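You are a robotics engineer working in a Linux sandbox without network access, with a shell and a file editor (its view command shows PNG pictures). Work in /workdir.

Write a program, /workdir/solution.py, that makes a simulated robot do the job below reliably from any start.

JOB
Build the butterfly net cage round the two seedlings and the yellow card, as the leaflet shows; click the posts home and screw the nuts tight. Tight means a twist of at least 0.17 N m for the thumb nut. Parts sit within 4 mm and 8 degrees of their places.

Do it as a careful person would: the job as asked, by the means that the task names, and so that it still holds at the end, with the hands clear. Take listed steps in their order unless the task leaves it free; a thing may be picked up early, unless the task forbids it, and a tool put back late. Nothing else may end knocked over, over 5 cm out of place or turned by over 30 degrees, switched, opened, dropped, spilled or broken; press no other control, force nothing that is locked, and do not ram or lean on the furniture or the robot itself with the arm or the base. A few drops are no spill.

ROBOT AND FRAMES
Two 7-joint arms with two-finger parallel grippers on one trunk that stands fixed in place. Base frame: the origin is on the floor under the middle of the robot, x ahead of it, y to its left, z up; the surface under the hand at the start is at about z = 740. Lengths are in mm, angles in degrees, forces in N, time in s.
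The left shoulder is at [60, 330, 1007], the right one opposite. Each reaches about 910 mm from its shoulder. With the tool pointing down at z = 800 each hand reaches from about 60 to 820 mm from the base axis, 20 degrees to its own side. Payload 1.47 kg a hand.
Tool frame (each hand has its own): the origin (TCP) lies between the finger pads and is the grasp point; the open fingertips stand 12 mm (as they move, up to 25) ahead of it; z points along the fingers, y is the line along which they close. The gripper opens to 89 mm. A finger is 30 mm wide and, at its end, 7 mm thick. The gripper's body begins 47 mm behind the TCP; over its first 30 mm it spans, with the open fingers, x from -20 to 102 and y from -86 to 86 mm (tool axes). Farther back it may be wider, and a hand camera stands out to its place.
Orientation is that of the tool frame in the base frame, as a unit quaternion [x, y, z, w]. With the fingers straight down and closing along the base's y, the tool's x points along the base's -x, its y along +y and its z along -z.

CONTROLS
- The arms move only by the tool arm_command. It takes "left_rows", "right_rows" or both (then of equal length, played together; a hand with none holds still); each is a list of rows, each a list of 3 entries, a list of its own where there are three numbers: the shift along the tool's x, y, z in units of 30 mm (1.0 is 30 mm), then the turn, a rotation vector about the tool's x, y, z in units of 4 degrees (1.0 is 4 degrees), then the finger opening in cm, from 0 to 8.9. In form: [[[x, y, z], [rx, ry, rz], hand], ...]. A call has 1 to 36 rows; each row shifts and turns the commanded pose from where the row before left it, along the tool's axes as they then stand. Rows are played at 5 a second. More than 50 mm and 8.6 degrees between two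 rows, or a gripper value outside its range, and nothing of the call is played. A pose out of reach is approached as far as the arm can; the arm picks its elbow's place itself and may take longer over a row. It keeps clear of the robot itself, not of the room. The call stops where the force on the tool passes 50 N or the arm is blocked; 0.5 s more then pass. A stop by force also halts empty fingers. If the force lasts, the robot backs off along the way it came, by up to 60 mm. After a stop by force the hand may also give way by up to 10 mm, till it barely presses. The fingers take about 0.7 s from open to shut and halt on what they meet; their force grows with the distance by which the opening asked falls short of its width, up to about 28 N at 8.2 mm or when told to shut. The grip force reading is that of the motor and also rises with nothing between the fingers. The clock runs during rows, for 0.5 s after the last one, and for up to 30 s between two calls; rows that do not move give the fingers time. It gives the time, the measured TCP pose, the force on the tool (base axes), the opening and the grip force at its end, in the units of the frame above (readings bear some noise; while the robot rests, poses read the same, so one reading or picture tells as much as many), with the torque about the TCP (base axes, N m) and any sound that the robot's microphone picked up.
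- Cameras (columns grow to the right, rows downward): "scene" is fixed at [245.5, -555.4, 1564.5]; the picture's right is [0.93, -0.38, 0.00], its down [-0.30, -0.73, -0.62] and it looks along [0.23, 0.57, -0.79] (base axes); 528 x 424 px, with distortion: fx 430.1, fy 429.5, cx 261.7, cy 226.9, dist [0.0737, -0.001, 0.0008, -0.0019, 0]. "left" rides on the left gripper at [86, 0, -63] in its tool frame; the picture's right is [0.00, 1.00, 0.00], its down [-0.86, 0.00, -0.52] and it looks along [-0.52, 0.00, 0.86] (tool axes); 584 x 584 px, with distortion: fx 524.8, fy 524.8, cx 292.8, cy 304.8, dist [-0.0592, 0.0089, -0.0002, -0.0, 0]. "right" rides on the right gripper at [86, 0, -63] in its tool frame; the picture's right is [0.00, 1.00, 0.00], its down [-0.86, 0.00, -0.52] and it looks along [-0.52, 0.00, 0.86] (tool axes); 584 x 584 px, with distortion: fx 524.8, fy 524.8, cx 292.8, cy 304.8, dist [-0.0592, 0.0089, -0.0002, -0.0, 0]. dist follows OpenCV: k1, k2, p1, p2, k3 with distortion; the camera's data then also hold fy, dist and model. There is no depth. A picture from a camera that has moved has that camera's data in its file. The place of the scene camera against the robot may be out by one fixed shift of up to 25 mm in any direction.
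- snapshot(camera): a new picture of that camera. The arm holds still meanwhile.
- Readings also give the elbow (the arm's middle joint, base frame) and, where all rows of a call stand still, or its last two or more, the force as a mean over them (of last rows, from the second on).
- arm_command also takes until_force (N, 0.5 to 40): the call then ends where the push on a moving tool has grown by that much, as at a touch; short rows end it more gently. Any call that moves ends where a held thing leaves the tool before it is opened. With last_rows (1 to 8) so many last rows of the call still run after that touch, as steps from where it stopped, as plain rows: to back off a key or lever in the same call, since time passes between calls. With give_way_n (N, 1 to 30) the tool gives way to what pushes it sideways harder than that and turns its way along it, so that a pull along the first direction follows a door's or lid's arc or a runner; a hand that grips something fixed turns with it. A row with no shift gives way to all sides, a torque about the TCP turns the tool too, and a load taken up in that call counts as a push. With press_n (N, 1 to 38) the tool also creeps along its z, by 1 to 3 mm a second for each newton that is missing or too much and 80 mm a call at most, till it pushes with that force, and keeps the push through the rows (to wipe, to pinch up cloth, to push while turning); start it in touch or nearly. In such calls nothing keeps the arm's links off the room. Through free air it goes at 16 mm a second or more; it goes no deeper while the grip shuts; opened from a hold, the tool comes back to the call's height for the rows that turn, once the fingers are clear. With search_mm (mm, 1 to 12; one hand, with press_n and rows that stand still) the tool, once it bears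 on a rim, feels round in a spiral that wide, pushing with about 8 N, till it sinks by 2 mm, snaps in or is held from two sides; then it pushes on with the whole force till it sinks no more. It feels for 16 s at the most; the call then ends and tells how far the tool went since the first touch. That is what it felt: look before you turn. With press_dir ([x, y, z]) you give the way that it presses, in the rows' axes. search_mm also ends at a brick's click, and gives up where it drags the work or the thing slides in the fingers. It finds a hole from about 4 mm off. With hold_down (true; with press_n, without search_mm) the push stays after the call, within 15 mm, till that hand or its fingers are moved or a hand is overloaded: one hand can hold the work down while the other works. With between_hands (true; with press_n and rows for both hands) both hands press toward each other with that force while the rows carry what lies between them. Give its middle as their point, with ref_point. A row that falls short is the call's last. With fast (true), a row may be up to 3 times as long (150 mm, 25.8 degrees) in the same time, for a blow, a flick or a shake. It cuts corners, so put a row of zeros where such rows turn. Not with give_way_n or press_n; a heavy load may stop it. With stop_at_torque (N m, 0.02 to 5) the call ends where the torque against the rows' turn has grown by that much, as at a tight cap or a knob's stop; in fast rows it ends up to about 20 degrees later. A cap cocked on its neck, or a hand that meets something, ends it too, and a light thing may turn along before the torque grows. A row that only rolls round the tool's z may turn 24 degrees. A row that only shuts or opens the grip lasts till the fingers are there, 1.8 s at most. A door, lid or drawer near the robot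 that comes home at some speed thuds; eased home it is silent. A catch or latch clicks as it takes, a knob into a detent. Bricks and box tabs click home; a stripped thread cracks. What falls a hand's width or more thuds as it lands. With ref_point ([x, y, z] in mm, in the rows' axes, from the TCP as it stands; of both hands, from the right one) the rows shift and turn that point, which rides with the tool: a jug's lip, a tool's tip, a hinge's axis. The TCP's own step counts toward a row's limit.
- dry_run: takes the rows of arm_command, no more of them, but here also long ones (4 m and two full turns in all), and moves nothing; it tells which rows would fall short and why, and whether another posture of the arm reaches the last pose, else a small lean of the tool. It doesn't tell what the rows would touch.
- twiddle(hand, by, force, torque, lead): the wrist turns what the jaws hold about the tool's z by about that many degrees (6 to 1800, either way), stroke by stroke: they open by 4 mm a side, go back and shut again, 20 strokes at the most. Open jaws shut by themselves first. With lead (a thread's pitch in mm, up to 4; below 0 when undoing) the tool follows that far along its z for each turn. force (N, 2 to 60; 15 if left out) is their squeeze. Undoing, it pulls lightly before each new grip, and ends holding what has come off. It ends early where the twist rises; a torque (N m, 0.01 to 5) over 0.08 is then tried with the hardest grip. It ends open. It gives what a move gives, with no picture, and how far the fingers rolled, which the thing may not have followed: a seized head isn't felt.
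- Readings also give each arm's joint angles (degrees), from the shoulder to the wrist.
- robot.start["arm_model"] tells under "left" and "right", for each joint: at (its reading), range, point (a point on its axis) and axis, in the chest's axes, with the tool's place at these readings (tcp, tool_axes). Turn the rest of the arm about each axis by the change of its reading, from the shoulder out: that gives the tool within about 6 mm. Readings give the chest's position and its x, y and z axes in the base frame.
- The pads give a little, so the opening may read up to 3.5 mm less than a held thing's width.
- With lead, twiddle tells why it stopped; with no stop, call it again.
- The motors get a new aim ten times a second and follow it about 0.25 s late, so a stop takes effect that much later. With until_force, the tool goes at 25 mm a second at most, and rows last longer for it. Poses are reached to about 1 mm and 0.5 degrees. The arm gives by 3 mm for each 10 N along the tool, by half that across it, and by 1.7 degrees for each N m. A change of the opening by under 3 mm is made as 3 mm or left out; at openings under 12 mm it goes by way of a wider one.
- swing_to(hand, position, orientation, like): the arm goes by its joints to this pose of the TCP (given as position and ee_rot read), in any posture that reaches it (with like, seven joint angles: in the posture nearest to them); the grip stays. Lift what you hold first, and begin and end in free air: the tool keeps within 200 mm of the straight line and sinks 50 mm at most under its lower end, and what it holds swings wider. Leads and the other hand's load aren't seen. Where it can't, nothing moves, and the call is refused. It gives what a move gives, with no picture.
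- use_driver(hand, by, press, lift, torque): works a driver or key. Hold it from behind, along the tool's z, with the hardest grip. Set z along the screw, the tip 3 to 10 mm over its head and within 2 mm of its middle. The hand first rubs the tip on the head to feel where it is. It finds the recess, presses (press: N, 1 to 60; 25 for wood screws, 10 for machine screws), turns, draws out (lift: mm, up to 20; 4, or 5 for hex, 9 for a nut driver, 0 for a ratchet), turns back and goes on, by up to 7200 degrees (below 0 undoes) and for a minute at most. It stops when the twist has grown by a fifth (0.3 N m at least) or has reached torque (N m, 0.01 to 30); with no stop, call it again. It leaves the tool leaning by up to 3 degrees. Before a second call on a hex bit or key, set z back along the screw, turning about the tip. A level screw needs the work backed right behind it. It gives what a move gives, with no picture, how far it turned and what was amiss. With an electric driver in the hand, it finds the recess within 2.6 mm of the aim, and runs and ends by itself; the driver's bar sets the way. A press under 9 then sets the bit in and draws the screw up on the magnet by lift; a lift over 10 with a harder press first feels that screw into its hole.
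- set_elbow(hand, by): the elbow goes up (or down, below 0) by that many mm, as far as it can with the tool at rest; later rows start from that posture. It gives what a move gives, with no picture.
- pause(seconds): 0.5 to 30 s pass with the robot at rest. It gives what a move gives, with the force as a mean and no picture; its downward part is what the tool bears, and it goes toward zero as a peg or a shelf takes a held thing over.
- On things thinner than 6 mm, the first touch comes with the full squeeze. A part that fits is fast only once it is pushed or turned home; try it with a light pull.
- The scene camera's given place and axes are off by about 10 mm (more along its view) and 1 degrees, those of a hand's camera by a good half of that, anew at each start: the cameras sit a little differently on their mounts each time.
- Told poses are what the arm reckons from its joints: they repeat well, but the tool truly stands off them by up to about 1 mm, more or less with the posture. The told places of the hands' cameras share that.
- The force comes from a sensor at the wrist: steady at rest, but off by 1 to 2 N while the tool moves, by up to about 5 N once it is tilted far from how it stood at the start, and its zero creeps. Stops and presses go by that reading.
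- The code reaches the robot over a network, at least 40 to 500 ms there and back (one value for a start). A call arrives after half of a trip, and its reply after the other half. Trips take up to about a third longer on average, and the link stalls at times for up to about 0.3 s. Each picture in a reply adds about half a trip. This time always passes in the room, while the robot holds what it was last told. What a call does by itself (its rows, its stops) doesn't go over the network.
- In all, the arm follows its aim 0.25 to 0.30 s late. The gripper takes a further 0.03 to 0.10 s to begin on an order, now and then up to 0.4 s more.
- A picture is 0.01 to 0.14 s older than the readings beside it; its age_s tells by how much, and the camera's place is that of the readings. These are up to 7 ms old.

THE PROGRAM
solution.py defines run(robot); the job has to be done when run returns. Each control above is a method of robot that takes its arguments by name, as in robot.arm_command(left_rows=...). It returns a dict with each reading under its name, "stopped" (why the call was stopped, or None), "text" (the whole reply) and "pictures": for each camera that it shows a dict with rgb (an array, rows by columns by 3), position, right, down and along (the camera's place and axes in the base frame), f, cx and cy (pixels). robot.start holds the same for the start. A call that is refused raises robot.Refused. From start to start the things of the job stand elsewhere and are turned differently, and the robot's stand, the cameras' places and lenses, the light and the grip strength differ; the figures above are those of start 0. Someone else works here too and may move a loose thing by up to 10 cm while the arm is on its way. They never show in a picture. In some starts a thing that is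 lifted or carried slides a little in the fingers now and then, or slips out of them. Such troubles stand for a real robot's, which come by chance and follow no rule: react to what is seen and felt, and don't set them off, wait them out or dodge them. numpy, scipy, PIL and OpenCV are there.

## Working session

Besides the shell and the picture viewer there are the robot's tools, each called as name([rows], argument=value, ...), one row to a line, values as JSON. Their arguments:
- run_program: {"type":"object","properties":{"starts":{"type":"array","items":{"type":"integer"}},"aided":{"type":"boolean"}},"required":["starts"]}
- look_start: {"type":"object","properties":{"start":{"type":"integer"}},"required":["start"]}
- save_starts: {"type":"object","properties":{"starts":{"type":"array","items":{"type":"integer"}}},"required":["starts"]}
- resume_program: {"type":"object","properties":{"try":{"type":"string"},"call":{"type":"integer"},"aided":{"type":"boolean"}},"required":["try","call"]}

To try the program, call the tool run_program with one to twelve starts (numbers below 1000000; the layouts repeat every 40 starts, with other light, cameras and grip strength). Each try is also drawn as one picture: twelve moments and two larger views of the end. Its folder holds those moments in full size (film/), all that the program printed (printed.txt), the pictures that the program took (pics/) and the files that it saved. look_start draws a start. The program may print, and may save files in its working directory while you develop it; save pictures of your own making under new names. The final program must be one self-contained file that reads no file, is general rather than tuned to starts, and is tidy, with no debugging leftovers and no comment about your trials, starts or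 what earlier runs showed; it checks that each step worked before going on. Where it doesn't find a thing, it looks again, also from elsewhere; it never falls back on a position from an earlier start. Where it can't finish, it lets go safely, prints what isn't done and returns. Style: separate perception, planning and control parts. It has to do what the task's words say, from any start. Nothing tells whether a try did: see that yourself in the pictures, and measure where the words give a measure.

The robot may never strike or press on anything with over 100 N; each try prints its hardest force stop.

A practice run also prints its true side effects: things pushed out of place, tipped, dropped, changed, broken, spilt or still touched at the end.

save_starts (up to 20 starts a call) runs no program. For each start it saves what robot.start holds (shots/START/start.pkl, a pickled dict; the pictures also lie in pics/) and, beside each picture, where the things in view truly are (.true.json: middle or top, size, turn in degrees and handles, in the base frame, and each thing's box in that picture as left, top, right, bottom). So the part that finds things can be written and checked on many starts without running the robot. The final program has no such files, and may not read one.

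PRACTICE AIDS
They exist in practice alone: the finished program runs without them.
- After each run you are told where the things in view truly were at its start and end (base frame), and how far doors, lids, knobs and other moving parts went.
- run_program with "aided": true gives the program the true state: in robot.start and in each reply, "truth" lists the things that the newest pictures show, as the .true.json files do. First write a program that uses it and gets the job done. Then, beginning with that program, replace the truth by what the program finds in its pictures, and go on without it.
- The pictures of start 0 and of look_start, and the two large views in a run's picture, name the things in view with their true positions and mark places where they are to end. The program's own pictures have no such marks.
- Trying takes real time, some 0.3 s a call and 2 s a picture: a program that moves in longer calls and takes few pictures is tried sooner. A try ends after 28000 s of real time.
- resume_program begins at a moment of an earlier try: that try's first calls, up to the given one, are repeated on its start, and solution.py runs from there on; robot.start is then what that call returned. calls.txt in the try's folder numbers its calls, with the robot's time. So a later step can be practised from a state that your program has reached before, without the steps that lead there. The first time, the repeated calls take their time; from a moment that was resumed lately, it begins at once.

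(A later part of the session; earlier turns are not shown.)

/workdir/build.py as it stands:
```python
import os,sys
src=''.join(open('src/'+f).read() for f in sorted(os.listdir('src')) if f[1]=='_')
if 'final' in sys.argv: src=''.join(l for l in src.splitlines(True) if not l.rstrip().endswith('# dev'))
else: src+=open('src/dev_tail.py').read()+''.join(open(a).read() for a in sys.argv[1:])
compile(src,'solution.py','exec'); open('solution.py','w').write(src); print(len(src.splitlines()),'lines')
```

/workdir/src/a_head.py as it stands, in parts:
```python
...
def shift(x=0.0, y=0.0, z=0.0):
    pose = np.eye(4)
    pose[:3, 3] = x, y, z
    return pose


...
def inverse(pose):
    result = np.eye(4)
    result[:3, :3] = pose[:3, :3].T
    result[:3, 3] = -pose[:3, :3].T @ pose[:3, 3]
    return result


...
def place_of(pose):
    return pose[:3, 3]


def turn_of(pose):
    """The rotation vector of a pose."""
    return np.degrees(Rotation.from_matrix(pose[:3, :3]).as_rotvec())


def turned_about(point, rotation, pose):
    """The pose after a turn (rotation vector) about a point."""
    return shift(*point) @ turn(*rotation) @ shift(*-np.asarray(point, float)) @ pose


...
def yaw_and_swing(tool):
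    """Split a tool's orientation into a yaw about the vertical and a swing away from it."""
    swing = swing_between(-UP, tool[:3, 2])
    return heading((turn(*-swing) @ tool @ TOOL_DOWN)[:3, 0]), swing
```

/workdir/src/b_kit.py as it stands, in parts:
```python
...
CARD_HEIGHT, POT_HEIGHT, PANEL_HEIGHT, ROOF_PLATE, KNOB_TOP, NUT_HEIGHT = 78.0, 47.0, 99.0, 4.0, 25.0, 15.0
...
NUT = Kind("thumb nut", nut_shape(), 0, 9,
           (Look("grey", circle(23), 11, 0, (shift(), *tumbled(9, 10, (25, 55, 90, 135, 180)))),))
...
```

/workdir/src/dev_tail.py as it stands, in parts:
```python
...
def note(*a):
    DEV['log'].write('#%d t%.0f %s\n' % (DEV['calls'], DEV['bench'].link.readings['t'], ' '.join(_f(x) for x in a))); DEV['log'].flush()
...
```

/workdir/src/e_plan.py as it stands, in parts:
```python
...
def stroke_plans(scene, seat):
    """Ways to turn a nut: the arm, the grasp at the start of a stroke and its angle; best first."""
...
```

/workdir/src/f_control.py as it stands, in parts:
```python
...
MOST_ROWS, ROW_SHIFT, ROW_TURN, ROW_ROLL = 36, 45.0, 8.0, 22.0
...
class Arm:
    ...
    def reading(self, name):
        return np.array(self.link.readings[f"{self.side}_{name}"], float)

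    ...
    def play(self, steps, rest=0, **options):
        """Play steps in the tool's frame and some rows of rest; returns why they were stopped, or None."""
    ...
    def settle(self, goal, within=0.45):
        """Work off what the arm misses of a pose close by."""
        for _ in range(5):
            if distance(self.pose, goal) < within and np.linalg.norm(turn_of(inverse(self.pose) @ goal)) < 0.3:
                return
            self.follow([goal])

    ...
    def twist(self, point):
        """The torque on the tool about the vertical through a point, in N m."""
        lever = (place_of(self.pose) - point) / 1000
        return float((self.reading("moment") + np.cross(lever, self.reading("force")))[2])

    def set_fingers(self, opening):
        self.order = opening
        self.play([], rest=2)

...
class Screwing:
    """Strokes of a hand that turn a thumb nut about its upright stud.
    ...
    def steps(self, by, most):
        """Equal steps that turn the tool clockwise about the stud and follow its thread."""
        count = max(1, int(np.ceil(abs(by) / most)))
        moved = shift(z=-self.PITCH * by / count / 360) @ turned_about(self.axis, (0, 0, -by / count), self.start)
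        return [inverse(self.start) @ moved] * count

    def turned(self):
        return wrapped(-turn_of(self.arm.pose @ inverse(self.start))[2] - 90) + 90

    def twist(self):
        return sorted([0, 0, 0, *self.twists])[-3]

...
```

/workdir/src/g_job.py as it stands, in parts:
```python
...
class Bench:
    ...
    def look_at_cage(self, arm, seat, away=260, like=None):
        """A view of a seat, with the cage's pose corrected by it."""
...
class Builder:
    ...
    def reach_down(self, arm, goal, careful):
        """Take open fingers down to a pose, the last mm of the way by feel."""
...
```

```bash
cd /workdir; cp solution.py sol_049.py; ls runs/049_start241; grep -n -E "tighten|stroke|tight|MISHAP" runs/049_start241/log.txt | cut -c1-220 | head -90
```

```text
calls.txt
film
film.png
kept.pkl
log.txt
pics
printed.txt
solution.py
152:#654 t905 tighten left 144 -108.92 [ 0.  0. -0.]
153:#666 t925 stroke 144.25 [-2.9 -1.5 -1.1] 23.20 []
154:#675 t941 stroke 144.25 [ 1.   2.7 -1.5] 23.90 []
155:#679 t952 stroke 143.99 [0.3 1.7 1.5] 24.90 []
156:#683 t963 stroke 143.67 [ 0.8  1.5 -0.8] 24.90 []
157:#692 t978 stroke 143.83 [0.8 2.1 0.3] 24.30 []
158:#696 t987 stroke 143.99 [ 1.   1.6 -0.8] 23.20 []
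159:#705 t1002 stroke 143.51 [ 1.4  2.5 -1. ] 23.90 []
160:#713 t1017 stroke 143.83 [ 0.5  1.9 -0.1] 24.90 []
161:#717 t1028 stroke 143.83 [ 0.8  2.7 -0.6] 24.90 []
163:#725 t1042 stroke 138.81 [-0.7 -0.1 -0.8] 24.30 [ 9. 10. 13.]
164:#736 t1055 stroke 29.61 [0.5 1.4 1.7] 23.90 [ 9. 10. 13. 16. 22. 26. 34. 32.]
165:#737 t1056 tight True 0.26
178:#784 t1127 tighten left 108 -145.37 [ 12.5 -18.1   0. ]
180:#799 t1146 stroke 107.29 [-2.5 -3.   0.3] 24.90 [ 4. 10.  9.  3.  8.  8.]
181:#824 t1172 stroke 102.14 [-4.1 -3.1  2.7] 23.20 [ 4. 10.  9.  3.  8.  8. -4.  0.  2.  2.  4.  6.  5.  5.  5.  5.  9.  9. 10.  8.  8. 11. 12.]
182:#840 t1192 stroke 65.66 [-1.2 -1.  -0.7] 24.30 [ 4. 10.  9.  3.  8.  8. -4.  0.  2.  2.  4.  6.  5.  5.  5.  5.  9.  9. 10.  8.  8. 11. 12.  5.  3.  3.  3.  9.  5.  7.  7.  8. 11.  7.]
183:#841 t1193 tight False 0.11
184:#841 t1193 MISHAP a nut does not get tight
188:#855 t1215 tighten left 108 -145.34 [ 12.5 -18.1   0. ]
190:#870 t1235 stroke 105.28 [-0.9 -0.3 -0.6] 24.30 [ 9. 10. 10.]
191:#892 t1259 stroke 107.72 [-2.9 -0.6 -0.7] 23.20 [ 9. 10. 10.  3.  1.  3.  5.  5.  6.  4.  6.  4. 10.  8.  6.  8. 11. 10.  9.  9. 13.]
192:#907 t1276 stroke 65.96 [-0.9 -0.6 -1. ] 24.90 [ 9. 10. 10.  3.  1.  3.  5.  5.  6.  4.  6.  4. 10.  8.  6.  8. 11. 10.  9.  9. 13.  4.  4.  4.  5.  7.  8.  7. 11.  7.  8.  9.]
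193:#908 t1277 tight False 0.11
194:#908 t1277 MISHAP a nut does not get tight
199:#923 t1303 tighten left 108 -145.19 [ 12.6 -18.1   0. ]
200:#931 t1315 stroke 108.20 [-0.1  0.3  1.2] 23.60 []
202:#935 t1323 stroke 108.02 [-2.2 -0.3  0.3] 24.90 []
203:#958 t1348 stroke 108.04 [-2.7 -3.   3.1] 24.30 [-1.  3.  5.  6.  3.  8.  8. 10. 11. 11. 10. 11. 11. 12.  9. 10. 13. 13.]
204:#968 t1360 stroke 41.76 [-3.  -2.   0.7] 23.60 [-1.  3.  5.  6.  3.  8.  8. 10. 11. 11. 10. 11. 11. 12.  9. 10. 13. 13. -3.  2. -0.  5.  2.  7.  5.]
205:#969 t1362 tight False 0.12
206:#969 t1362 MISHAP a nut does not get tight
210:#983 t1384 tighten left 108 -146.07 [ 12.3 -18.3   0. ]
211:#990 t1395 stroke 108.16 [-2.8  0.3  1.7] 23.20 []
212:#999 t1408 stroke 107.79 [-1.3 -0.4 -0.5] 24.90 []
214:#1011 t1424 stroke 103.72 [-2.4 -1.1 -0.9] 23.90 [10. 10. 11.]
215:#1033 t1448 stroke 102.03 [-3.6 -1.2  0.2] 23.20 [10. 10. 11.  2. -2.  0.  3.  6.  5.  8.  9. 12. 10. 11. 13. 11. 17. 11. 14. 14.]
216:#1043 t1460 stroke 18.01 [-0.5  1.  -0.6] 24.30 [10. 10. 11.  2. -2.  0.  3.  6.  5.  8.  9. 12. 10. 11. 13. 11. 17. 11. 14. 14.  2.  6.  3.]
217:#1044 t1461 tight False 0.14
218:#1044 t1461 MISHAP a nut does not get tight
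```

```bash
cd /workdir; for s in 243 244; do echo == $s; grep -E "tighten|stroke|tight|MISHAP|reply" runs/049_start$s/log.txt | cut -c1-200 | tail -62; done
```

```text
== 243
#790 t1425 stroke 144.07 [-1.6  1.4  0. ] 24.00 []
#799 t1445 stroke 144.14 [1.3 3.4 0.7] 23.20 []
#803 t1458 stroke 143.98 [0.7 3.3 0.8] 24.00 []
#809 t1473    reply arm_command None stopped in row 16 (left hand): the torque grew by the amount asked; the commanded pose is now the measured one
#813 t1478 stroke 143.66 [-1.2  1.1  0. ] 24.80 [ 7. 11. 10. 13.]
#830 t1502 stroke 53.34 [-0.5  0.9  0. ] 23.20 [ 7. 11. 10. 13. 19. 21. 24. 18. 14.  8. 14. 25. 37.]
#831 t1504 tight True 0.24
#861 t1557    reply arm_command None stopped in row 2 (left hand): it sank and bears again, or is held from two sides; the commanded pose is now the measured one
#876 t1579 tighten left 108 -146.78 [ 12.1 -18.4   0. ]
#893 t1606 stroke 108.39 [-2.   1.3  1. ] 24.40 []
#898 t1618    reply arm_command None stopped in row 14 (left hand): the torque grew by the amount asked; the commanded pose is now the measured one
#898 t1618 stroke 108.17 [-1.2  0.6  0.3] 24.80 []
#923 t1652 stroke 102.19 [-3.1 -2.4  3.6] 23.20 [ 3.  4.  5.  5.  6.  6.  8. 11. 10. 10. 11. 15. 16. 15. 17. 16. 20.]
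#937 t1673 stroke 36.03 [-0.5  1.2  0.9] 24.40 [ 3.  4.  5.  5.  6.  6.  8. 11. 10. 10. 11. 15. 16. 15. 17. 16. 20. -1.  3.  3.  5.  5.  4.]
#938 t1675 tight False 0.16
#938 t1675 MISHAP a nut does not get tight
#952 t1704 tighten left 108 -146.80 [ 12.1 -18.4   0. ]
#959 t1717 stroke 108.09 [-1.8 -0.6  1.3] 23.20 []
#963 t1726 stroke 108.01 [-1.7  0.5  0.8] 24.80 []
#968 t1738 stroke 108.29 [-0.4 -0.9  4. ] 24.00 []
#976 t1755 stroke 108.08 [-2.1 -1.   3.4] 24.40 []
#981 t1766 stroke 108.02 [ 0.1 -1.6  2.9] 24.80 []
#990 t1783    reply arm_command None stopped in row 14 (left hand): the torque grew by the amount asked; the commanded pose is now the measured one
#990 t1783 stroke 106.41 [-0.8  0.3  1. ] 23.20 []
#1015 t1817 stroke 102.01 [-2.4 -0.2  0.9] 24.80 [ 2.  2.  5.  2.  1.  5.  3.  7.  7.  8. 11. 11. 13. 17. 14. 15. 16.]
#1030 t1838 stroke 41.59 [-1.7  3.3  3.3] 24.80 [ 2.  2.  5.  2.  1.  5.  3.  7.  7.  8. 11. 11. 13. 17. 14. 15. 16.  5.  3.  4.  4.  5.  6.  8.]
#1031 t1840 tight False 0.15
#1031 t1840 MISHAP a nut does not get tight
#1045 t1868 tighten left 108 -146.40 [ 12.2 -18.3   0. ]
#1053 t1883 stroke 108.09 [-0.9  0.6  1.8] 24.80 []
#1059 t1895 stroke 107.97 [-1.3  0.2  0.9] 23.20 []
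#1063 t1904    reply arm_command None stopped in row 11 (left hand): the torque grew by the amount asked; the commanded pose is now the measured one
#1066 t1908 stroke 91.12 [-1.9  0.7  0.8] 24.80 [22. 27. 26.]
#1067 t1910 tight True 0.22
#1110 t1978 tighten left 144 -110.65 [ 0.  0. -0.]
#1118 t1996 stroke 143.66 [-1.4  1.1  0.3] 24.00 []
#1123 t2010 stroke 144.07 [-1.9  0.4  0.7] 23.20 []
#1127 t2024 stroke 143.91 [-2.5  2.7  1.2] 24.00 []
#1132 t2038 stroke 143.82 [-1.6  0.7  0.2] 24.80 []
#1141 t2056 stroke 144.07 [-1.9  0.1  0.3] 24.80 []
#1145 t2069 stroke 143.82 [-1.8  0.7  0. ] 24.40 []
#1154 t2088 stroke 144.23 [-2.1  2.1  0.3] 23.20 []
#1158 t2102 stroke 144.23 [-3.1  3.6  0.7] 24.00 []
#1162 t2115 stroke 143.66 [-1.5  1.   0.1] 24.80 []
#1171 t2134    reply arm_command None stopped in row 16 (left hand): the torque grew by the amount asked; the commanded pose is now the measured one
#1175 t2139 stroke 140.06 [-2.2  0.7  0.3] 24.80 [ 6.  9. 11. 15.]
#1189 t2159 stroke 35.52 [-1.4  1.3  0.1] 24.80 [ 6.  9. 11. 15. 15. 14. 16. 25. 26. 29.]
#1190 t2161 tight True 0.25
#1279 t2354 tighten right 144 -74.83 [ 0.  0. -0.]
#1291 t2379 stroke 144.07 [-2.5 -3.7  1.5] 23.20 []
#1300 t2399 stroke 143.71 [-3.7 -0.7  1.6] 24.00 []
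#1304 t2411 stroke 144.18 [0.  1.9 0.7] 24.80 []
#1313 t2430 stroke 144.07 [-1.1  2.2  0.8] 24.80 []
#1317 t2443 stroke 144.18 [-0.4 -0.3  0.7] 24.00 []
#1322 t2457 stroke 144.07 [-0.6  2.6  0.7] 23.20 []
#1326 t2470 stroke 143.96 [-0.7 -0.2  3.4] 24.40 []
#1332 t2486 stroke 144.18 [-0.4 -0.1  0.6] 24.80 []
#1337 t2499 stroke 143.96 [-0.8 -0.5  0.7] 24.80 []
#1341 t2510 stroke 144.32 [-1.8 -0.7  3.3] 24.00 []
#1345 t2517    reply arm_command None stopped in row 3 (right hand): the torque grew by the amount asked; the commanded pose is now the measured one
#1352 t2526 stroke 50.04 [-0.8 -0.4  0.5] 23.20 [11. 14. 13. 18. 23. 26. 29.]
#1353 t2528 tight True 0.23
== 244
#829 t1149 stroke 107.90 [ 0.9 -1.8  0.8] 24.00 []
#834 t1158    reply arm_command None stopped in row 8 (right hand): the torque grew by the amount asked; the commanded pose is now the measured one
#843 t1168 stroke 105.64 [-1.3 -1.5  0.7] 24.00 [ 2.  3.  3.  2. -2. 10. 10.  1.  8.]
#857 t1185 stroke 108.08 [ 0.7 -0.1  0.1] 24.80 []
#862 t1195 stroke 108.19 [-1.6 -3.6  2.5] 23.60 []
#869 t1205    reply arm_command None stopped in row 3 (right hand): the torque grew by the amount asked; the commanded pose is now the measured one
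#885 t1223 stroke 103.29 [-3.   0.8  2.4] 24.00 [ 3.  4.  4.  1. -1. -2.  1.  5. -3.  2.  9. 13.  2.  5.  5.  5.]
#896 t1236 stroke 42.00 [ 0.   0.4 -0.1] 24.80 [ 3.  4.  4.  1. -1. -2.  1.  5. -3.  2.  9. 13.  2.  5.  5.  5.  2.  1.  2.  4.  4.  4.  6.]
#897 t1237 tight False 0.06
#897 t1237 MISHAP a nut does not get tight
#911 t1264 tighten right 108 -107.75 [ 7.6 -2.4  0. ]
#925 t1285    reply arm_command None stopped in row 14 (right hand): the torque grew by the amount asked; the commanded pose is now the measured one
#926 t1286 stroke 102.59 [ 0.1 -1.3  1.1] 24.80 [3.]
#937 t1299 stroke 47.23 [0.1 1.1 2.3] 24.80 [ 3.  8.  9. 20. 18. 22. 23. 28. 27.]
#938 t1300 tight True 0.23
#975 t1363    reply arm_command None stopped in row 2 (left hand): it sank and bears again, or is held from two sides; the commanded pose is now the measured one
#990 t1380 tighten left 108 -143.26 [  9. -12.   0.]
#1000 t1395 stroke 108.20 [-2.  -1.7  0.7] 23.60 []
#1008 t1409 stroke 108.50 [-3.1 -1.5  0.4] 24.80 []
#1012 t1417 stroke 108.54 [-2.8 -1.3  2.8] 23.60 []
#1016 t1427 stroke 107.98 [-3.1 -0.6  0.1] 24.80 []
#1021 t1438 stroke 107.89 [ 1.2  1.9 -0.1] 24.40 []
#1025 t1449 stroke 107.95 [-1.3  0.9 -0.1] 23.60 []
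#1029 t1459 stroke 108.24 [-0.3  1.8  2.4] 24.80 []
#1033 t1467 stroke 108.20 [-2.2  0.4  2.9] 23.60 []
#1039 t1478 stroke 107.96 [-0.1  0.7  2.7] 24.80 []
#1043 t1488 stroke 108.05 [-0.9  0.2  2.5] 24.40 []
#1049 t1500 stroke 107.95 [-1.6  0.4  0. ] 23.20 []
#1054 t1510 stroke 107.93 [ 2.   3.1 -0.2] 24.80 []
#1060 t1521 stroke 107.92 [0.8 2.1 2.2] 24.00 []
#1064 t1527    reply arm_command None stopped in row 3 (left hand): the torque grew by the amount asked; the commanded pose is now the measured one
#1076 t1539 stroke 89.72 [0.7 1.  0.1] 23.20 [ 6.  8.  7.  0. 15. 20. 19. 17. 20. 23. 29. 37.]
#1077 t1540 tight True 0.23
#1108 t1597    reply arm_command None stopped in row 2 (left hand): it sank and bears again, or is held from two sides; the commanded pose is now the measured one
#1124 t1624 tighten right 144 -89.55 [-0. -0.  0.]
#1133 t1640 stroke 144.35 [-1.8 -1.9  0.3] 24.80 []
#1137 t1650 stroke 144.20 [-1.8 -1.6  0.3] 23.60 []
#1141 t1661 stroke 144.04 [-1.8 -1.4  0.2] 23.20 []
#1148 t1676 stroke 143.94 [-2.2 -2.6  0.3] 24.00 []
#1156 t1692 stroke 144.04 [0.4 2.6 2.1] 24.80 []
#1162 t1703 stroke 144.04 [-1.8 -1.6  3.2] 24.80 []
#1171 t1718 stroke 144.04 [ 0.4 -0.3 -0.5] 24.00 []
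#1179 t1733 stroke 144.20 [-2.4 -1.  -0.1] 23.20 []
#1184 t1746 stroke 144.20 [1.6 0.7 1.5] 24.40 []
#1188 t1755    reply arm_command None stopped in row 17 (right hand): the torque grew by the amount asked; the commanded pose is now the measured one
#1191 t1758 stroke 138.10 [ 1.5  0.6 -0.5] 24.80 [ 3. 10. 14.]
#1205 t1775 stroke 59.60 [ 0.2 -0.7  0.2] 23.20 [ 3. 10. 14. 14. 19. 22. 25. 20. 10.  2. 19. 21. 25.]
#1206 t1776 tight True 0.22
#1255 t1853 tighten left 144 -126.07 [-0. -0.  0.]
#1272 t1877 stroke 144.10 [-1.4 -0.5  0.3] 23.60 []
#1276 t1887 stroke 144.10 [-0.4 -0.1  0.1] 24.40 []
#1280 t1897 stroke 144.10 [-0.1  0.3  0.2] 24.80 []
#1286 t1911 stroke 144.10 [0.  0.5 0.2] 24.40 []
#1290 t1920 stroke 143.93 [-0.7  0.   0.2] 23.60 []
#1296 t1933 stroke 144.26 [-3.4 -0.1  1. ] 23.60 []
#1301 t1945 stroke 144.10 [-0.6  0.7  0. ] 24.40 []
#1310 t1962 stroke 144.10 [1.7 1.  0.1] 24.80 []
#1314 t1974 stroke 144.02 [-0.6  0.9  0. ] 24.80 []
#1320 t1985 stroke 144.58 [-0.5  0.3 -0.2] 23.20 []
#1325 t1993    reply arm_command None stopped in row 3 (left hand): the torque grew by the amount asked; the commanded pose is now the measured one
#1334 t2002 stroke 63.58 [0.1 0.5 0.1] 23.20 [ 4.  7. 10. 14. 18. 23. 22. 16. 27.]
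#1335 t2003 tight True 0.22
```

```bash
cd /workdir; sed -n 800,826p runs/049_start241/calls.txt | cut -c1-260; echo; grep -h -A0 "tighten" runs/04[0-1]_*/log.txt | awk '{ if ($0 !~ /\[ *-?0\. +-?0\. +-?0\.\]/) print }' | head -30; grep -l "does not get tight" runs/*/log.txt; cat mkres.py
```

```text
800 1147.0 s arm_command
801 1149.0 s arm_command
802 1150.0 s arm_command
803 1151.0 s arm_command
804 1152.1 s arm_command
805 1153.1 s arm_command
806 1154.1 s arm_command
807 1155.3 s arm_command
808 1156.3 s arm_command
809 1157.3 s arm_command
810 1158.3 s arm_command
811 1159.3 s arm_command
812 1160.3 s arm_command
813 1161.5 s arm_command
814 1162.5 s arm_command
815 1163.5 s arm_command
816 1164.5 s arm_command
817 1165.5 s arm_command
818 1166.5 s arm_command
819 1167.5 s arm_command
820 1168.5 s arm_command
821 1169.4 s arm_command
822 1170.4 s arm_command
823 1171.4 s arm_command
824 1172.4 s arm_command
825 1174.7 s arm_command
826 1176.8 s arm_command

--
--
--
--
--
--
--
--
--
--
--
--
--
#801 t1396 tighten left 108 -144.83 [ 17.3 -24.5   0. ]
--
--
--
--
#869 t1501 tighten left 108 -146.36 [ 12.2 -18.3   0. ]
--
--
--
#643 t1032 tighten right 108 -107.35 [21.  -6.6  0. ]
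--
#793 t1287 tighten left 108 -146.23 [  8.3 -12.5   0. ]
--
--
--
--
--
runs/024_start0/log.txt
runs/024_start42/log.txt
runs/024_start89/log.txt
runs/049_start241/log.txt
runs/049_start243/log.txt
runs/049_start244/log.txt
# python3 mkres.py RUN CALL body.py  -> solution.py that restores the state kept at CALL and runs body(bench, builder, K)
import sys,pickle,glob,base64,os,zlib
run,call,body=sys.argv[1],int(sys.argv[2]),sys.argv[3]
K=pickle.load(open(glob.glob('runs/'+run+'/kept.pkl')[0],'rb'))
k=[k for k in K if k['call']<=call][-1]; print(k['tag'],k['call'],k['kind'])
k=dict(k,view=None,truth=None,tool=k['view']['tool'])
tail='''
import base64,zlib
K=pickle.loads(zlib.decompress(base64.b64decode(%r)))
KINDS={k.name:k for k in NEEDED}
def restore(robot):
    start=dict(robot.start); start['pictures']={s:robot.snapshot(camera=s)['pictures'][s] for s in ('left','right')}
    class R:
        def __getattr__(self,n): return getattr(robot,n)
    r=R(); r.start=start
    bench=Bench(r); DEV['bench']=bench
    for s,a in bench.arms.items(): a.eye.__dict__.update(K['eyes'][s]); a.order=a.opening
    s=K['scene']
    bench.scene=Scene(rigid(s['base']),s['board'],[(KINDS[n].holder,p) for n,p in s['holders']],[Part(KINDS[n],p) for n,p in s['loose']],
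        [(KINDS[n],min(dict(LEAFLET)[KINDS[n]],key=lambda q:distance(p,q))) for n,p in s['built']])
    return bench,Builder(bench)
def run(robot):
    try: body(*restore(robot))
    except Exception:
        note(traceback.format_exc()); print(traceback.format_exc()[-700:])
    pickle.dump(DEV['kept'], open('kept.pkl', 'wb'))
'''%base64.b64encode(zlib.compress(pickle.dumps(k)))
open('/tmp/tail_res.py','w').write(tail)
os.system('python3 build.py /tmp/tail_res.py '+body)
```

```bash
cd /workdir; sed -n 165,222p runs/049_start241/log.txt | cut -c1-170 | grep -v stroke; grep -n -E "NUT|def (nut|.*nut.*)" src/b_kit.py | head -20
```

```text
#737 t1056 tight True 0.26
#738 t1056 take thumb nut left 0.40 [514.6 445.1 780.3] -162.00 [  4.6 -14.3   0. ]
#745 t1075 examined thumb nut [0.93 0.85/41] [ 5.2 -1.9  0. ] [0. 0. 0.]
#755 t1088 gripped 23.60 [-0.4 -0.9 -1.2] [-0.1  0.1 -0.2] [-28.  15.  12. 141. -19.  10.  19.]
#760 t1096 held [0.66 0.52/22] [-0.1  0.1  0.4] [ 0.   0.3 -0. ] 23.60
#760 t1096 cage [0.75 0.65/39] [1.7 0.6 0.2] -0.29
#768 t1106 lowered 8.76 [-1.3  0.  -0.6] [0.  0.2 8.8]
#769 t1108    reply arm_command None stopped in row 2 (left hand): it sank and bears again, or is held from two sides; the commanded pose is now the measured one
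#769 t1108 searched 3.26 [-0.4 -0.2  3.3]
#770 t1111 pressed 3.26 [-1.9 -0.2  6.8]
#778 t1119 cage [0.94 0.88/172] [ 0.  -0.4 -0.2] -0.15
#778 t1119 seated thumb nut [0.91 0.77/40] [0.8 0.4 1.8] [-0.2  0.2  0. ]
#784 t1127 cage [0.98 0.94/129] [-0.   0.  -0.4] -0.01
#784 t1127 tighten left 108 -145.37 [ 12.5 -18.1   0. ]
#793 t1140    reply arm_command None stopped in row 11 (left hand): the torque grew by the amount asked; the commanded pose is now the measured one
#841 t1193 tight False 0.11
#841 t1193 MISHAP a nut does not get tight
#849 t1210 cage [0.86 0.82/133] [-1.   1.   0.2] -0.03
#849 t1210 seated thumb nut [0.96 0.88/42] [0.2 0.2 1.4] [-0.1  0.   0. ]
#855 t1215 cage [0.98 0.94/131] [-0.1 -0.2 -0.3] 0.05
#855 t1215 tighten left 108 -145.34 [ 12.5 -18.1   0. ]
#867 t1232    reply arm_command None stopped in row 12 (left hand): the torque grew by the amount asked; the commanded pose is now the measured one
#908 t1277 tight False 0.11
#908 t1277 MISHAP a nut does not get tight
#911 t1289 swung left [-25.3 -29.7  -2.4 114.2  -1.4  95.7  -7.5]
#917 t1298 cage [0.91 0.87/143] [0.1 0.9 0.4] 0.18
#917 t1298 seated thumb nut [1.00 0.94/44] [0.2 0.1 1. ] [-0.  0. -0.]
#923 t1303 cage [0.98 0.94/132] [-0.  -0.3 -0.2] -0.03
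#923 t1303 tighten left 108 -145.19 [ 12.6 -18.1   0. ]
#935 t1323    reply arm_command None stopped in row 14 (left hand): the torque grew by the amount asked; the commanded pose is now the measured one
#969 t1362 tight False 0.12
#969 t1362 MISHAP a nut does not get tight
#977 t1378 cage [0.89 0.86/137] [-2.4  1.7  0.1] -0.95
#977 t1378 seated thumb nut [0.91 0.83/40] [ 0.2 -0.   0.2] [-0.1  0.1  0. ]
#983 t1384 cage [0.98 0.94/129] [ 0.2 -0.1 -0.2] 0.06
#983 t1384 tighten left 108 -146.07 [ 12.3 -18.3   0. ]
#1008 t1421    reply arm_command None stopped in row 13 (left hand): the torque grew by the amount asked; the commanded pose is now the measured one
#1044 t1461 tight False 0.14
#1044 t1461 MISHAP a nut does not get tight
122:CARD_HEIGHT, POT_HEIGHT, PANEL_HEIGHT, ROOF_PLATE, KNOB_TOP, NUT_HEIGHT = 78.0, 47.0, 99.0, 4.0, 25.0, 15.0
205:def nut_shape():
207:    shape.add_solid(circle(24.3, sides=30), 4, NUT_HEIGHT, "dark", outline=ALL_EDGES)
208:    for z in (0, NUT_HEIGHT):
266:NUT = Kind("thumb nut", nut_shape(), 0, 9,
276:    (NUT, [shift(x, y, POST_BODY + ROOF_PLATE) for x, y in CORNERS]),
```

```bash
cd /workdir; cat > x_tw2.py <<'E'

def body(bench, builder):
    scene = bench.scene
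    seat = [s for k, s in scene.built if k is NUT][-1]
    plans = stroke_plans(scene, seat)
    for side, grasp, angle in plans[:12]:
        st = scene.base @ seat @ grasp
        note(side, angle, yaw_and_swing(st), place_of(inverse(grasp) @ shift(z=9.5)))
    side, grasp, angle = plans[0]
    arm = bench.arms[side]
    bench.look_at_cage(arm, seat @ shift(z=NUT_HEIGHT), 200, scene.base @ seat @ grasp)
    axis, start = place_of(scene.base @ seat), scene.base @ seat @ grasp
    arm.set_fingers(40)
    builder.reach_down(arm, start, 25)
    sc = Screwing(arm, axis, start, angle)
    def show(tag):
        ideal = turned_about(axis, (0, 0, -sc.turned()), start)
        note(tag, round(sc.turned()), 'F', arm.reading('force'), 'M', (100 * arm.reading('moment')).round(), 'tw', round(100 * arm.twist(axis)), 'dp', place_of(arm.pose) - place_of(ideal), 'dr', turn_of(arm.pose @ inverse(ideal)), arm.opening, arm.reading('joint angles').round())
    for grip in (False, True, True):
        arm.settle(start, 1.3); show('open')
        if grip:
            arm.order = 0
            arm.play([shift(), inverse(start) @ shift(z=-0.7) @ start]); show('shut')
        while sc.turned() < angle - 6:
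            arm.play(sc.steps(6 if grip else 18, 3 if grip else 8)); show('step')
        arm.play([], rest=3); show('rest')
        arm.set_fingers(40); show('opened')
        arm.play(sc.steps(-sc.turned(), ROW_ROLL), rest=1, fast=True)
E
python3 mkres.py 049_start241 778 x_tw2.py
```

```text
2548 lines
seated 778 thumb nut
```

resume_program(try="049_start241", call=778)

```text
start 241: the program ran to its end; ended at 1199 s after 70 calls; force stops 1, the hardest at 50 N; side effects: none; picture: runs/050_start241/film.png
truly, at the start (base frame, mm): cauliflower seedling middle [589.0, 320.0, 794.0], turned -90.0 degrees; cauliflower seedling middle [589.0, 410.0, 794.0], turned -50.0 degrees; long net panel middle [779.0, -140.0, 799.0], turned -90.0 degrees; long net panel middle [724.0, -140.0, 799.0], turned -90.0 degrees; short net panel middle [669.0, -105.0, 799.0], turned -90.0 degrees; short net panel middle [614.0, -105.0, 799.0], turned -90.0 degrees; net roof middle [729.0, 405.0, 771.0], turned -90.0 degrees; corner post middle [529.0, -40.0, 814.0], turned -90.0 degrees; corner post middle [529.0, -105.0, 814.0], turned -90.0 degrees; corner post middle [529.0, -170.0, 814.0], turned -90.0 degrees; corner post middle [529.0, -235.0, 814.0], turned -90.0 degrees; thumb nut middle [513.0, 444.0, 757.0], turned -8.0 degrees; thumb nut middle [459.0, 513.0, 750.0], turned 51.0 degrees; thumb nut middle [592.0, 499.0, 757.0], turned 8.0 degrees; thumb nut middle [456.0, 188.0, 747.0], turned -133.0 degrees; cage base middle [664.0, 130.0, 759.0], turned -90.0 degrees
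truly, at the end (base frame, mm): yellow pest card middle [665.0, 131.0, 794.0], turned 179.0 degrees; cauliflower seedling middle [666.0, 178.0, 799.0], turned -31.0 degrees; cauliflower seedling middle [663.0, 85.0, 799.0], turned -157.0 degrees; long net panel middle [605.0, 132.0, 817.0], turned -91.0 degrees; long net panel middle [724.0, 131.0, 817.0], turned -91.0 degrees; short net panel middle [662.0, 37.0, 817.0], turned 179.0 degrees; short net panel middle [667.0, 226.0, 817.0], turned -1.0 degrees; net roof middle [665.0, 132.0, 881.0], turned -91.0 degrees; corner post middle [723.0, 35.0, 820.0], turned -91.0 degrees; corner post middle [726.0, 225.0, 820.0], turned 0.0 degrees; corner post middle [606.0, 228.0, 820.0], turned -1.0 degrees; corner post middle [603.0, 38.0, 820.0], turned -91.0 degrees; thumb nut middle [723.0, 35.0, 883.0], turned 85.0 degrees; thumb nut middle [506.0, 48.0, 757.0], turned 10.0 degrees; thumb nut middle [726.0, 225.0, 880.0], turned -19.0 degrees; thumb nut middle [456.0, 188.0, 747.0], turned -133.0 degrees
```

```bash
cd /workdir; cut -c1-200 runs/050_start241/log.txt
```

```text
#0 t1119 left 108 -145.36 [ 12.5 -18.1   0. ] [-7.  -0.  20.3]
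#0 t1119 left 108 -145.36 [ 12.5 -18.1   0. ] [ 0.   0.  21.3]
#0 t1119 left 108 -145.36 [ 17.1 -24.7   0. ] [-7.  -0.  20.3]
#0 t1119 left 72 -163.36 [  4.3 -14.4   0. ] [-7.   0.  20.3]
#0 t1119 left 72 -163.36 [  4.3 -14.4   0. ] [-0.  -0.  21.3]
#0 t1119 left 72 -163.36 [  6.3 -21.1   0. ] [-7.  -0.  20.3]
#0 t1119 left 72 178.64 [ -0.5 -22.    0. ] [-7.  -0.  20.3]
#0 t1119 left 108 -145.36 [ 21.6 -31.3   0. ] [-7.   0.  20.3]
#0 t1119 left 108 -163.36 [  8.6 -28.7   0. ] [-7.  -0.  20.3]
#0 t1119 left 108 -145.36 [  8.5 -12.3   0. ] [ 0.  -0.  21.3]
#0 t1119 left 108 -145.36 [  8.5 -12.3   0. ] [-7.   0.  20.3]
#0 t1119 left 72 -163.36 [  6.3 -21.1   0. ] [-0.  -0.  21.3]
#6 t1128 cage [0.98 0.94/133] [-0.2 -0.1 -0.3] -0.01
#11 t1134 open 0 F [-0.6 -0.1 -1.1] M [  5. -17.   0.] tw 0 dp [-0.6  0.7 -0.8] dr [ 0.  -0.1  0. ] 39.50 [ 24.  50.   9.  59. -30.  65.  76.]
#12 t1135 step 18 F [-0.4 -1.  -0.8] M [ 13. -14.   7.] tw 7 dp [-0.6  0.1 -0.3] dr [ 0.2 -0.1 -0. ] 39.50 [ 19.  44.  14.  70. -31.  54.  60.]
#13 t1136 step 36 F [-0.5 -0.3 -0.7] M [  2. -14.   5.] tw 5 dp [-0.7  0.6 -0.6] dr [-0.  -0.1 -0. ] 39.50 [ 12.  42.  19.  77. -30.  46.  42.]
#14 t1138 step 54 F [-0.8 -0.6 -0.1] M [  6. -15.   9.] tw 9 dp [-0.2  0.1 -0.3] dr [-0.2  0.1 -0. ] 39.50 [  5.  42.  26.  79. -28.  42.  20.]
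#15 t1139 step 72 F [-0.9 -0.2 -0.8] M [ -2. -18.   9.] tw 9 dp [-0.4  0.5  0.3] dr [ 0.  -0.1 -0. ] 39.50 [ -2.  44.  34.  79. -25.  43.  -2.]
#16 t1140 step 90 F [-1.  -0.6 -0.6] M [  1. -17.  11.] tw 11 dp [-0.3 -0.2 -0.5] dr [-0.   0.3 -0. ] 39.50 [ -7.  50.  43.  74. -25.  49. -23.]
#17 t1142 step 108 F [-0.8 -0.8 -1. ] M [  2. -14.  12.] tw 12 dp [-0.9  0.1 -0.1] dr [-0.2 -0.2 -0. ] 39.50 [ -8.  55.  48.  66. -24.  57. -43.]
#18 t1143 rest 108 F [-0.6 -0.8 -1.1] M [  2. -10.   9.] tw 9 dp [-0.6  0.6 -0.5] dr [-0.1 -0.1 -0. ] 39.50 [ -8.  55.  48.  66. -24.  57. -43.]
#19 t1144 opened 108 F [-0.4 -0.8 -1.1] M [ 2. -7.  8.] tw 8 dp [-0.6  0.6 -0.5] dr [-0.1  0.  -0. ] 39.50 [ -8.  55.  48.  66. -24.  57. -43.]
#20 t1146 open 0 F [-0.4 -0.2 -0.6] M [  3. -13.   2.] tw 2 dp [-0.2  0.4 -0.2] dr [-0. -0.  0.] 39.50 [ 25.  50.   9.  58. -30.  65.  76.]
#21 t1147 shut 0 F [-0.8  0.   1.3] M [ -4. -11.  -1.] tw -1 dp [-0.2  0.1 -0.1] dr [-0.1 -0.1  0. ] 24.90 [ 25.  50.   9.  58. -30.  65.  76.]
#22 t1148 step 6 F [-0.4 -0.9  1.7] M [  7. -21.   3.] tw 3 dp [-0.2  0.1 -0.1] dr [ 0.  -0.1 -0. ] 24.90 [ 23.  48.  11.  63. -30.  61.  71.]
#23 t1149 step 12 F [ 0.8 -0.8  1.8] M [ 9. -5.  4.] tw 4 dp [-0.3  0.2 -0.1] dr [-0.  -0.1 -0. ] 24.90 [ 21.  46.  12.  67. -31.  57.  66.]
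#24 t1150 step 18 F [ 0.  -0.8  2.1] M [  5. -15.   6.] tw 6 dp [-0.3  0.2 -0.2] dr [ 0.  -0.1 -0. ] 24.90 [ 19.  44.  14.  70. -31.  54.  60.]
#25 t1151 step 24 F [ 0.4 -1.3  1.7] M [  7. -13.   7.] tw 7 dp [-0.3  0.3 -0.2] dr [ 0.  -0.1 -0. ] 24.90 [ 17.  43.  15.  73. -31.  51.  54.]
#26 t1152 step 30 F [ 0.2 -0.5  1.9] M [  2. -14.   5.] tw 5 dp [-0.3  0.3 -0.2] dr [-0.  -0.1 -0. ] 24.90 [ 15.  42.  17.  75. -31.  48.  48.]
#27 t1153 step 36 F [ 0.8 -0.3  2.6] M [-1. -6.  7.] tw 7 dp [-0.6  0.2 -0.2] dr [ 0.  -0.1 -0. ] 24.90 [ 13.  42.  19.  77. -30.  46.  42.]
#28 t1154 step 42 F [ 0.4 -0.8  2.3] M [10. -9. 10.] tw 10 dp [-0.5  0.3 -0.2] dr [-0.  -0.1 -0. ] 24.90 [ 10.  42.  21.  78. -30.  44.  35.]
#29 t1155 step 48 F [-0.1 -0.3  2.6] M [  5. -17.  10.] tw 10 dp [-0.5  0.3 -0.3] dr [ 0.  -0.1 -0. ] 24.90 [  8.  42.  24.  79. -29.  43.  28.]
#30 t1156 step 54 F [ 0.1 -0.7  2.2] M [  5. -16.  10.] tw 10 dp [-0.6  0.2 -0.3] dr [ 0.1 -0.1 -0. ] 24.90 [  6.  42.  26.  80. -28.  42.  21.]
#31 t1157 step 60 F [ 1.  -0.8  2.2] M [ -5. -13.   7.] tw 7 dp [-0.6  0.5  0. ] dr [-0.1 -0.2 -0. ] 24.90 [  3.  42.  29.  80. -27.  41.  13.]
#32 t1158 step 66 F [ 0.4 -0.9  2.3] M [  3. -11.  10.] tw 10 dp [-0.4  0.4 -0.2] dr [-0.1 -0.3 -0. ] 24.90 [  1.  43.  31.  80. -26.  42.   6.]
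#33 t1159 step 72 F [ 0.8 -0.8  1.4] M [ -8. -19.   8.] tw 8 dp [-0.5  0.5 -0.2] dr [-0.1 -0.2 -0. ] 24.90 [ -2.  44.  34.  79. -25.  42.  -2.]
#34 t1160 step 78 F [-1.9 -1.5  2.5] M [ 5. -9. 11.] tw 11 dp [-0.4  0.5 -0.3] dr [-0.1 -0.2 -0. ] 24.90 [ -3.  46.  36.  78. -24.  44.  -9.]
#35 t1161 step 84 F [-2.2 -1.6  1.2] M [  0. -20.  13.] tw 14 dp [-1.1  0.8 -0.4] dr [-0.2  0.  -0. ] 24.90 [ -5.  47.  39.  77. -23.  45. -16.]
#36 t1162 step 90 F [-3.3 -1.8  0.4] M [ -2. -18.  12.] tw 13 dp [-1.   0.8 -0.5] dr [-0.1  0.2 -0. ] 24.90 [ -6.  49.  41.  74. -23.  48. -23.]
#37 t1163 step 96 F [-3.2 -1.3  0.3] M [-14.   1.  12.] tw 13 dp [-0.9  0.8 -0.5] dr [-0.   0.2 -0. ] 24.90 [ -7.  51.  43.  72. -22.  51. -30.]
#38 t1164 step 102 F [-2.7 -2.2 -0.9] M [-11. -18.  12.] tw 13 dp [-0.5  1.1 -0.5] dr [-0.2  0.2 -0. ] 24.90 [ -7.  53.  45.  69. -22.  54. -37.]
#39 t1165 rest 102 F [-2.8 -2.1 -0.3] M [-4. -9. 13.] tw 14 dp [-0.5  1.2 -0.5] dr [-0.1  0.3 -0. ] 24.90 [ -7.  53.  45.  69. -22.  54. -37.]
#40 t1166 opened 102 F [-0.9 -0.3 -0.8] M [ -3. -15.  10.] tw 10 dp [ 0.   1.6 -0.8] dr [ 0.2 -0.1 -0. ] 39.50 [ -7.  52.  44.  69. -22.  53. -37.]
#46 t1174 open 0 F [-0.6 -0.4 -0.5] M [  7. -15.   2.] tw 2 dp [-0.8 -0.8 -0.6] dr [-0.1  0.3  0. ] 39.50 [ 26.  50.   7.  58. -28.  65.  75.]
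#47 t1176 shut 0 F [-1.2  0.1  0.4] M [  6. -15.   5.] tw 5 dp [-0.4  0.1 -0.1] dr [-0.4  0.1  0. ] 23.20 [ 26.  50.   7.  59. -28.  65.  75.]
#48 t1177 step 6 F [0.9 0.4 1.2] M [ -9. -16.   1.] tw 1 dp [-0.5  0.1 -0.1] dr [-0.4 -0.1 -0. ] 23.20 [ 24.  47.   9.  64. -28.  60.  70.]
#49 t1178 step 12 F [-0.5  0.8  1.6] M [  5. -21.   7.] tw 7 dp [-0.5  0.2 -0.2] dr [-0.5  0.  -0. ] 23.20 [ 22.  45.  10.  67. -29.  57.  65.]
#50 t1178 step 18 F [-2.1  1.6  2.2] M [  6. -13.   6.] tw 6 dp [-0.4  0.2 -0.2] dr [-0.6  0.  -0. ] 23.20 [ 19.  44.  14.  70. -30.  54.  60.]
#51 t1180 step 24 F [0.3 0.7 1.5] M [ -1. -15.   5.] tw 5 dp [-0.6  0.2 -0.2] dr [-0.6 -0.1 -0. ] 23.20 [ 17.  43.  15.  73. -31.  50.  54.]
#52 t1180 step 30 F [0.1 0.  1.8] M [  4. -21.   8.] tw 8 dp [-0.6  0.3 -0.2] dr [-0.4 -0.1 -0. ] 23.20 [ 15.  42.  17.  75. -30.  48.  48.]
#53 t1182 step 36 F [0.2 0.1 1.9] M [  3. -21.   7.] tw 7 dp [-0.6  0.3 -0.2] dr [-0.5 -0.  -0. ] 23.20 [ 12.  42.  19.  77. -30.  46.  42.]
#54 t1182 step 42 F [ 0.2 -0.1  2.1] M [  7. -18.  10.] tw 10 dp [-0.7  0.4 -0.3] dr [-0.4 -0.  -0. ] 23.20 [ 10.  41.  21.  78. -29.  44.  35.]
#55 t1184 step 48 F [0.3 0.3 1.6] M [  0. -17.   9.] tw 9 dp [-0.7  0.5 -0.2] dr [-0.5 -0.1 -0. ] 23.20 [  8.  41.  24.  79. -28.  43.  28.]
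#56 t1184 step 54 F [ 0.  -0.5  2.1] M [ 10. -12.  12.] tw 12 dp [-0.8  0.4 -0.2] dr [-0.5 -0.  -0. ] 23.20 [  5.  42.  26.  80. -27.  42.  20.]
#57 t1186 step 60 F [0.3 0.4 1.6] M [ -2. -11.   9.] tw 9 dp [-0.7  0.5 -0.2] dr [-0.5  0.  -0. ] 23.20 [  3.  42.  29.  80. -26.  41.  13.]
#58 t1187 step 66 F [-0.1 -0.6  2.5] M [  4. -12.  11.] tw 11 dp [-0.7  0.6 -0.3] dr [-0.5 -0.  -0. ] 23.20 [  0.  43.  32.  80. -25.  42.   5.]
#59 t1188 step 72 F [ 0.4 -0.4  2.2] M [  5. -11.  13.] tw 13 dp [-0.5  0.6 -0.4] dr [-0.5  0.1 -0. ] 23.20 [ -2.  44.  34.  79. -25.  42.  -2.]
#60 t1189 step 78 F [-0.1 -0.8  1.7] M [  5. -11.  14.] tw 14 dp [-0.5  0.7 -0.5] dr [-0.6  0.  -0. ] 23.20 [ -4.  46.  37.  78. -24.  43.  -9.]
#61 t1190 step 84 F [0.1 0.6 2.5] M [-16.   3.  12.] tw 12 dp [-0.5  0.7 -0.5] dr [-0.5 -0.1 -0. ] 23.20 [ -5.  47.  39.  77. -23.  45. -17.]
#62 t1191 step 90 F [ 0.  -0.2  2. ] M [  1. -14.  12.] tw 12 dp [-0.5  0.7 -0.5] dr [-0.5 -0.  -0. ] 23.20 [ -6.  49.  41.  75. -23.  47. -24.]
#63 t1192 step 96 F [-0.5  0.6  2. ] M [ -7. -15.  11.] tw 11 dp [-0.4  0.7 -0.5] dr [-0.4  0.  -0. ] 23.20 [ -7.  50.  43.  72. -22.  50. -30.]
#64 t1193 step 102 F [ 0.  -0.3  1.9] M [  0. -16.  13.] tw 13 dp [-0.5  1.  -0.5] dr [-0.5 -0.1 -0. ] 23.20 [ -8.  53.  45.  70. -22.  53. -37.]
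#65 t1194 step 108 F [ 1.6 -0.4  2.2] M [-16.  10.   9.] tw 9 dp [-0.5  1.  -0.4] dr [-0.5 -0.  -0. ] 23.20 [ -8.  55.  46.  66. -22.  57. -44.]
#66 t1195 rest 108 F [ 0.9 -0.5  2.1] M [-6.  6. 10.] tw 10 dp [-0.5  0.9 -0.5] dr [-0.4 -0.1 -0. ] 23.20 [ -8.  55.  46.  66. -22.  56. -44.]
#67 t1196 opened 108 F [-0.6 -0.6 -0.4] M [ 2. -9. 10.] tw 10 dp [-0.5  0.6 -1.5] dr [-0.4 -0.1 -0. ] 40.50 [ -8.  55.  46.  66. -22.  56. -44.]
```

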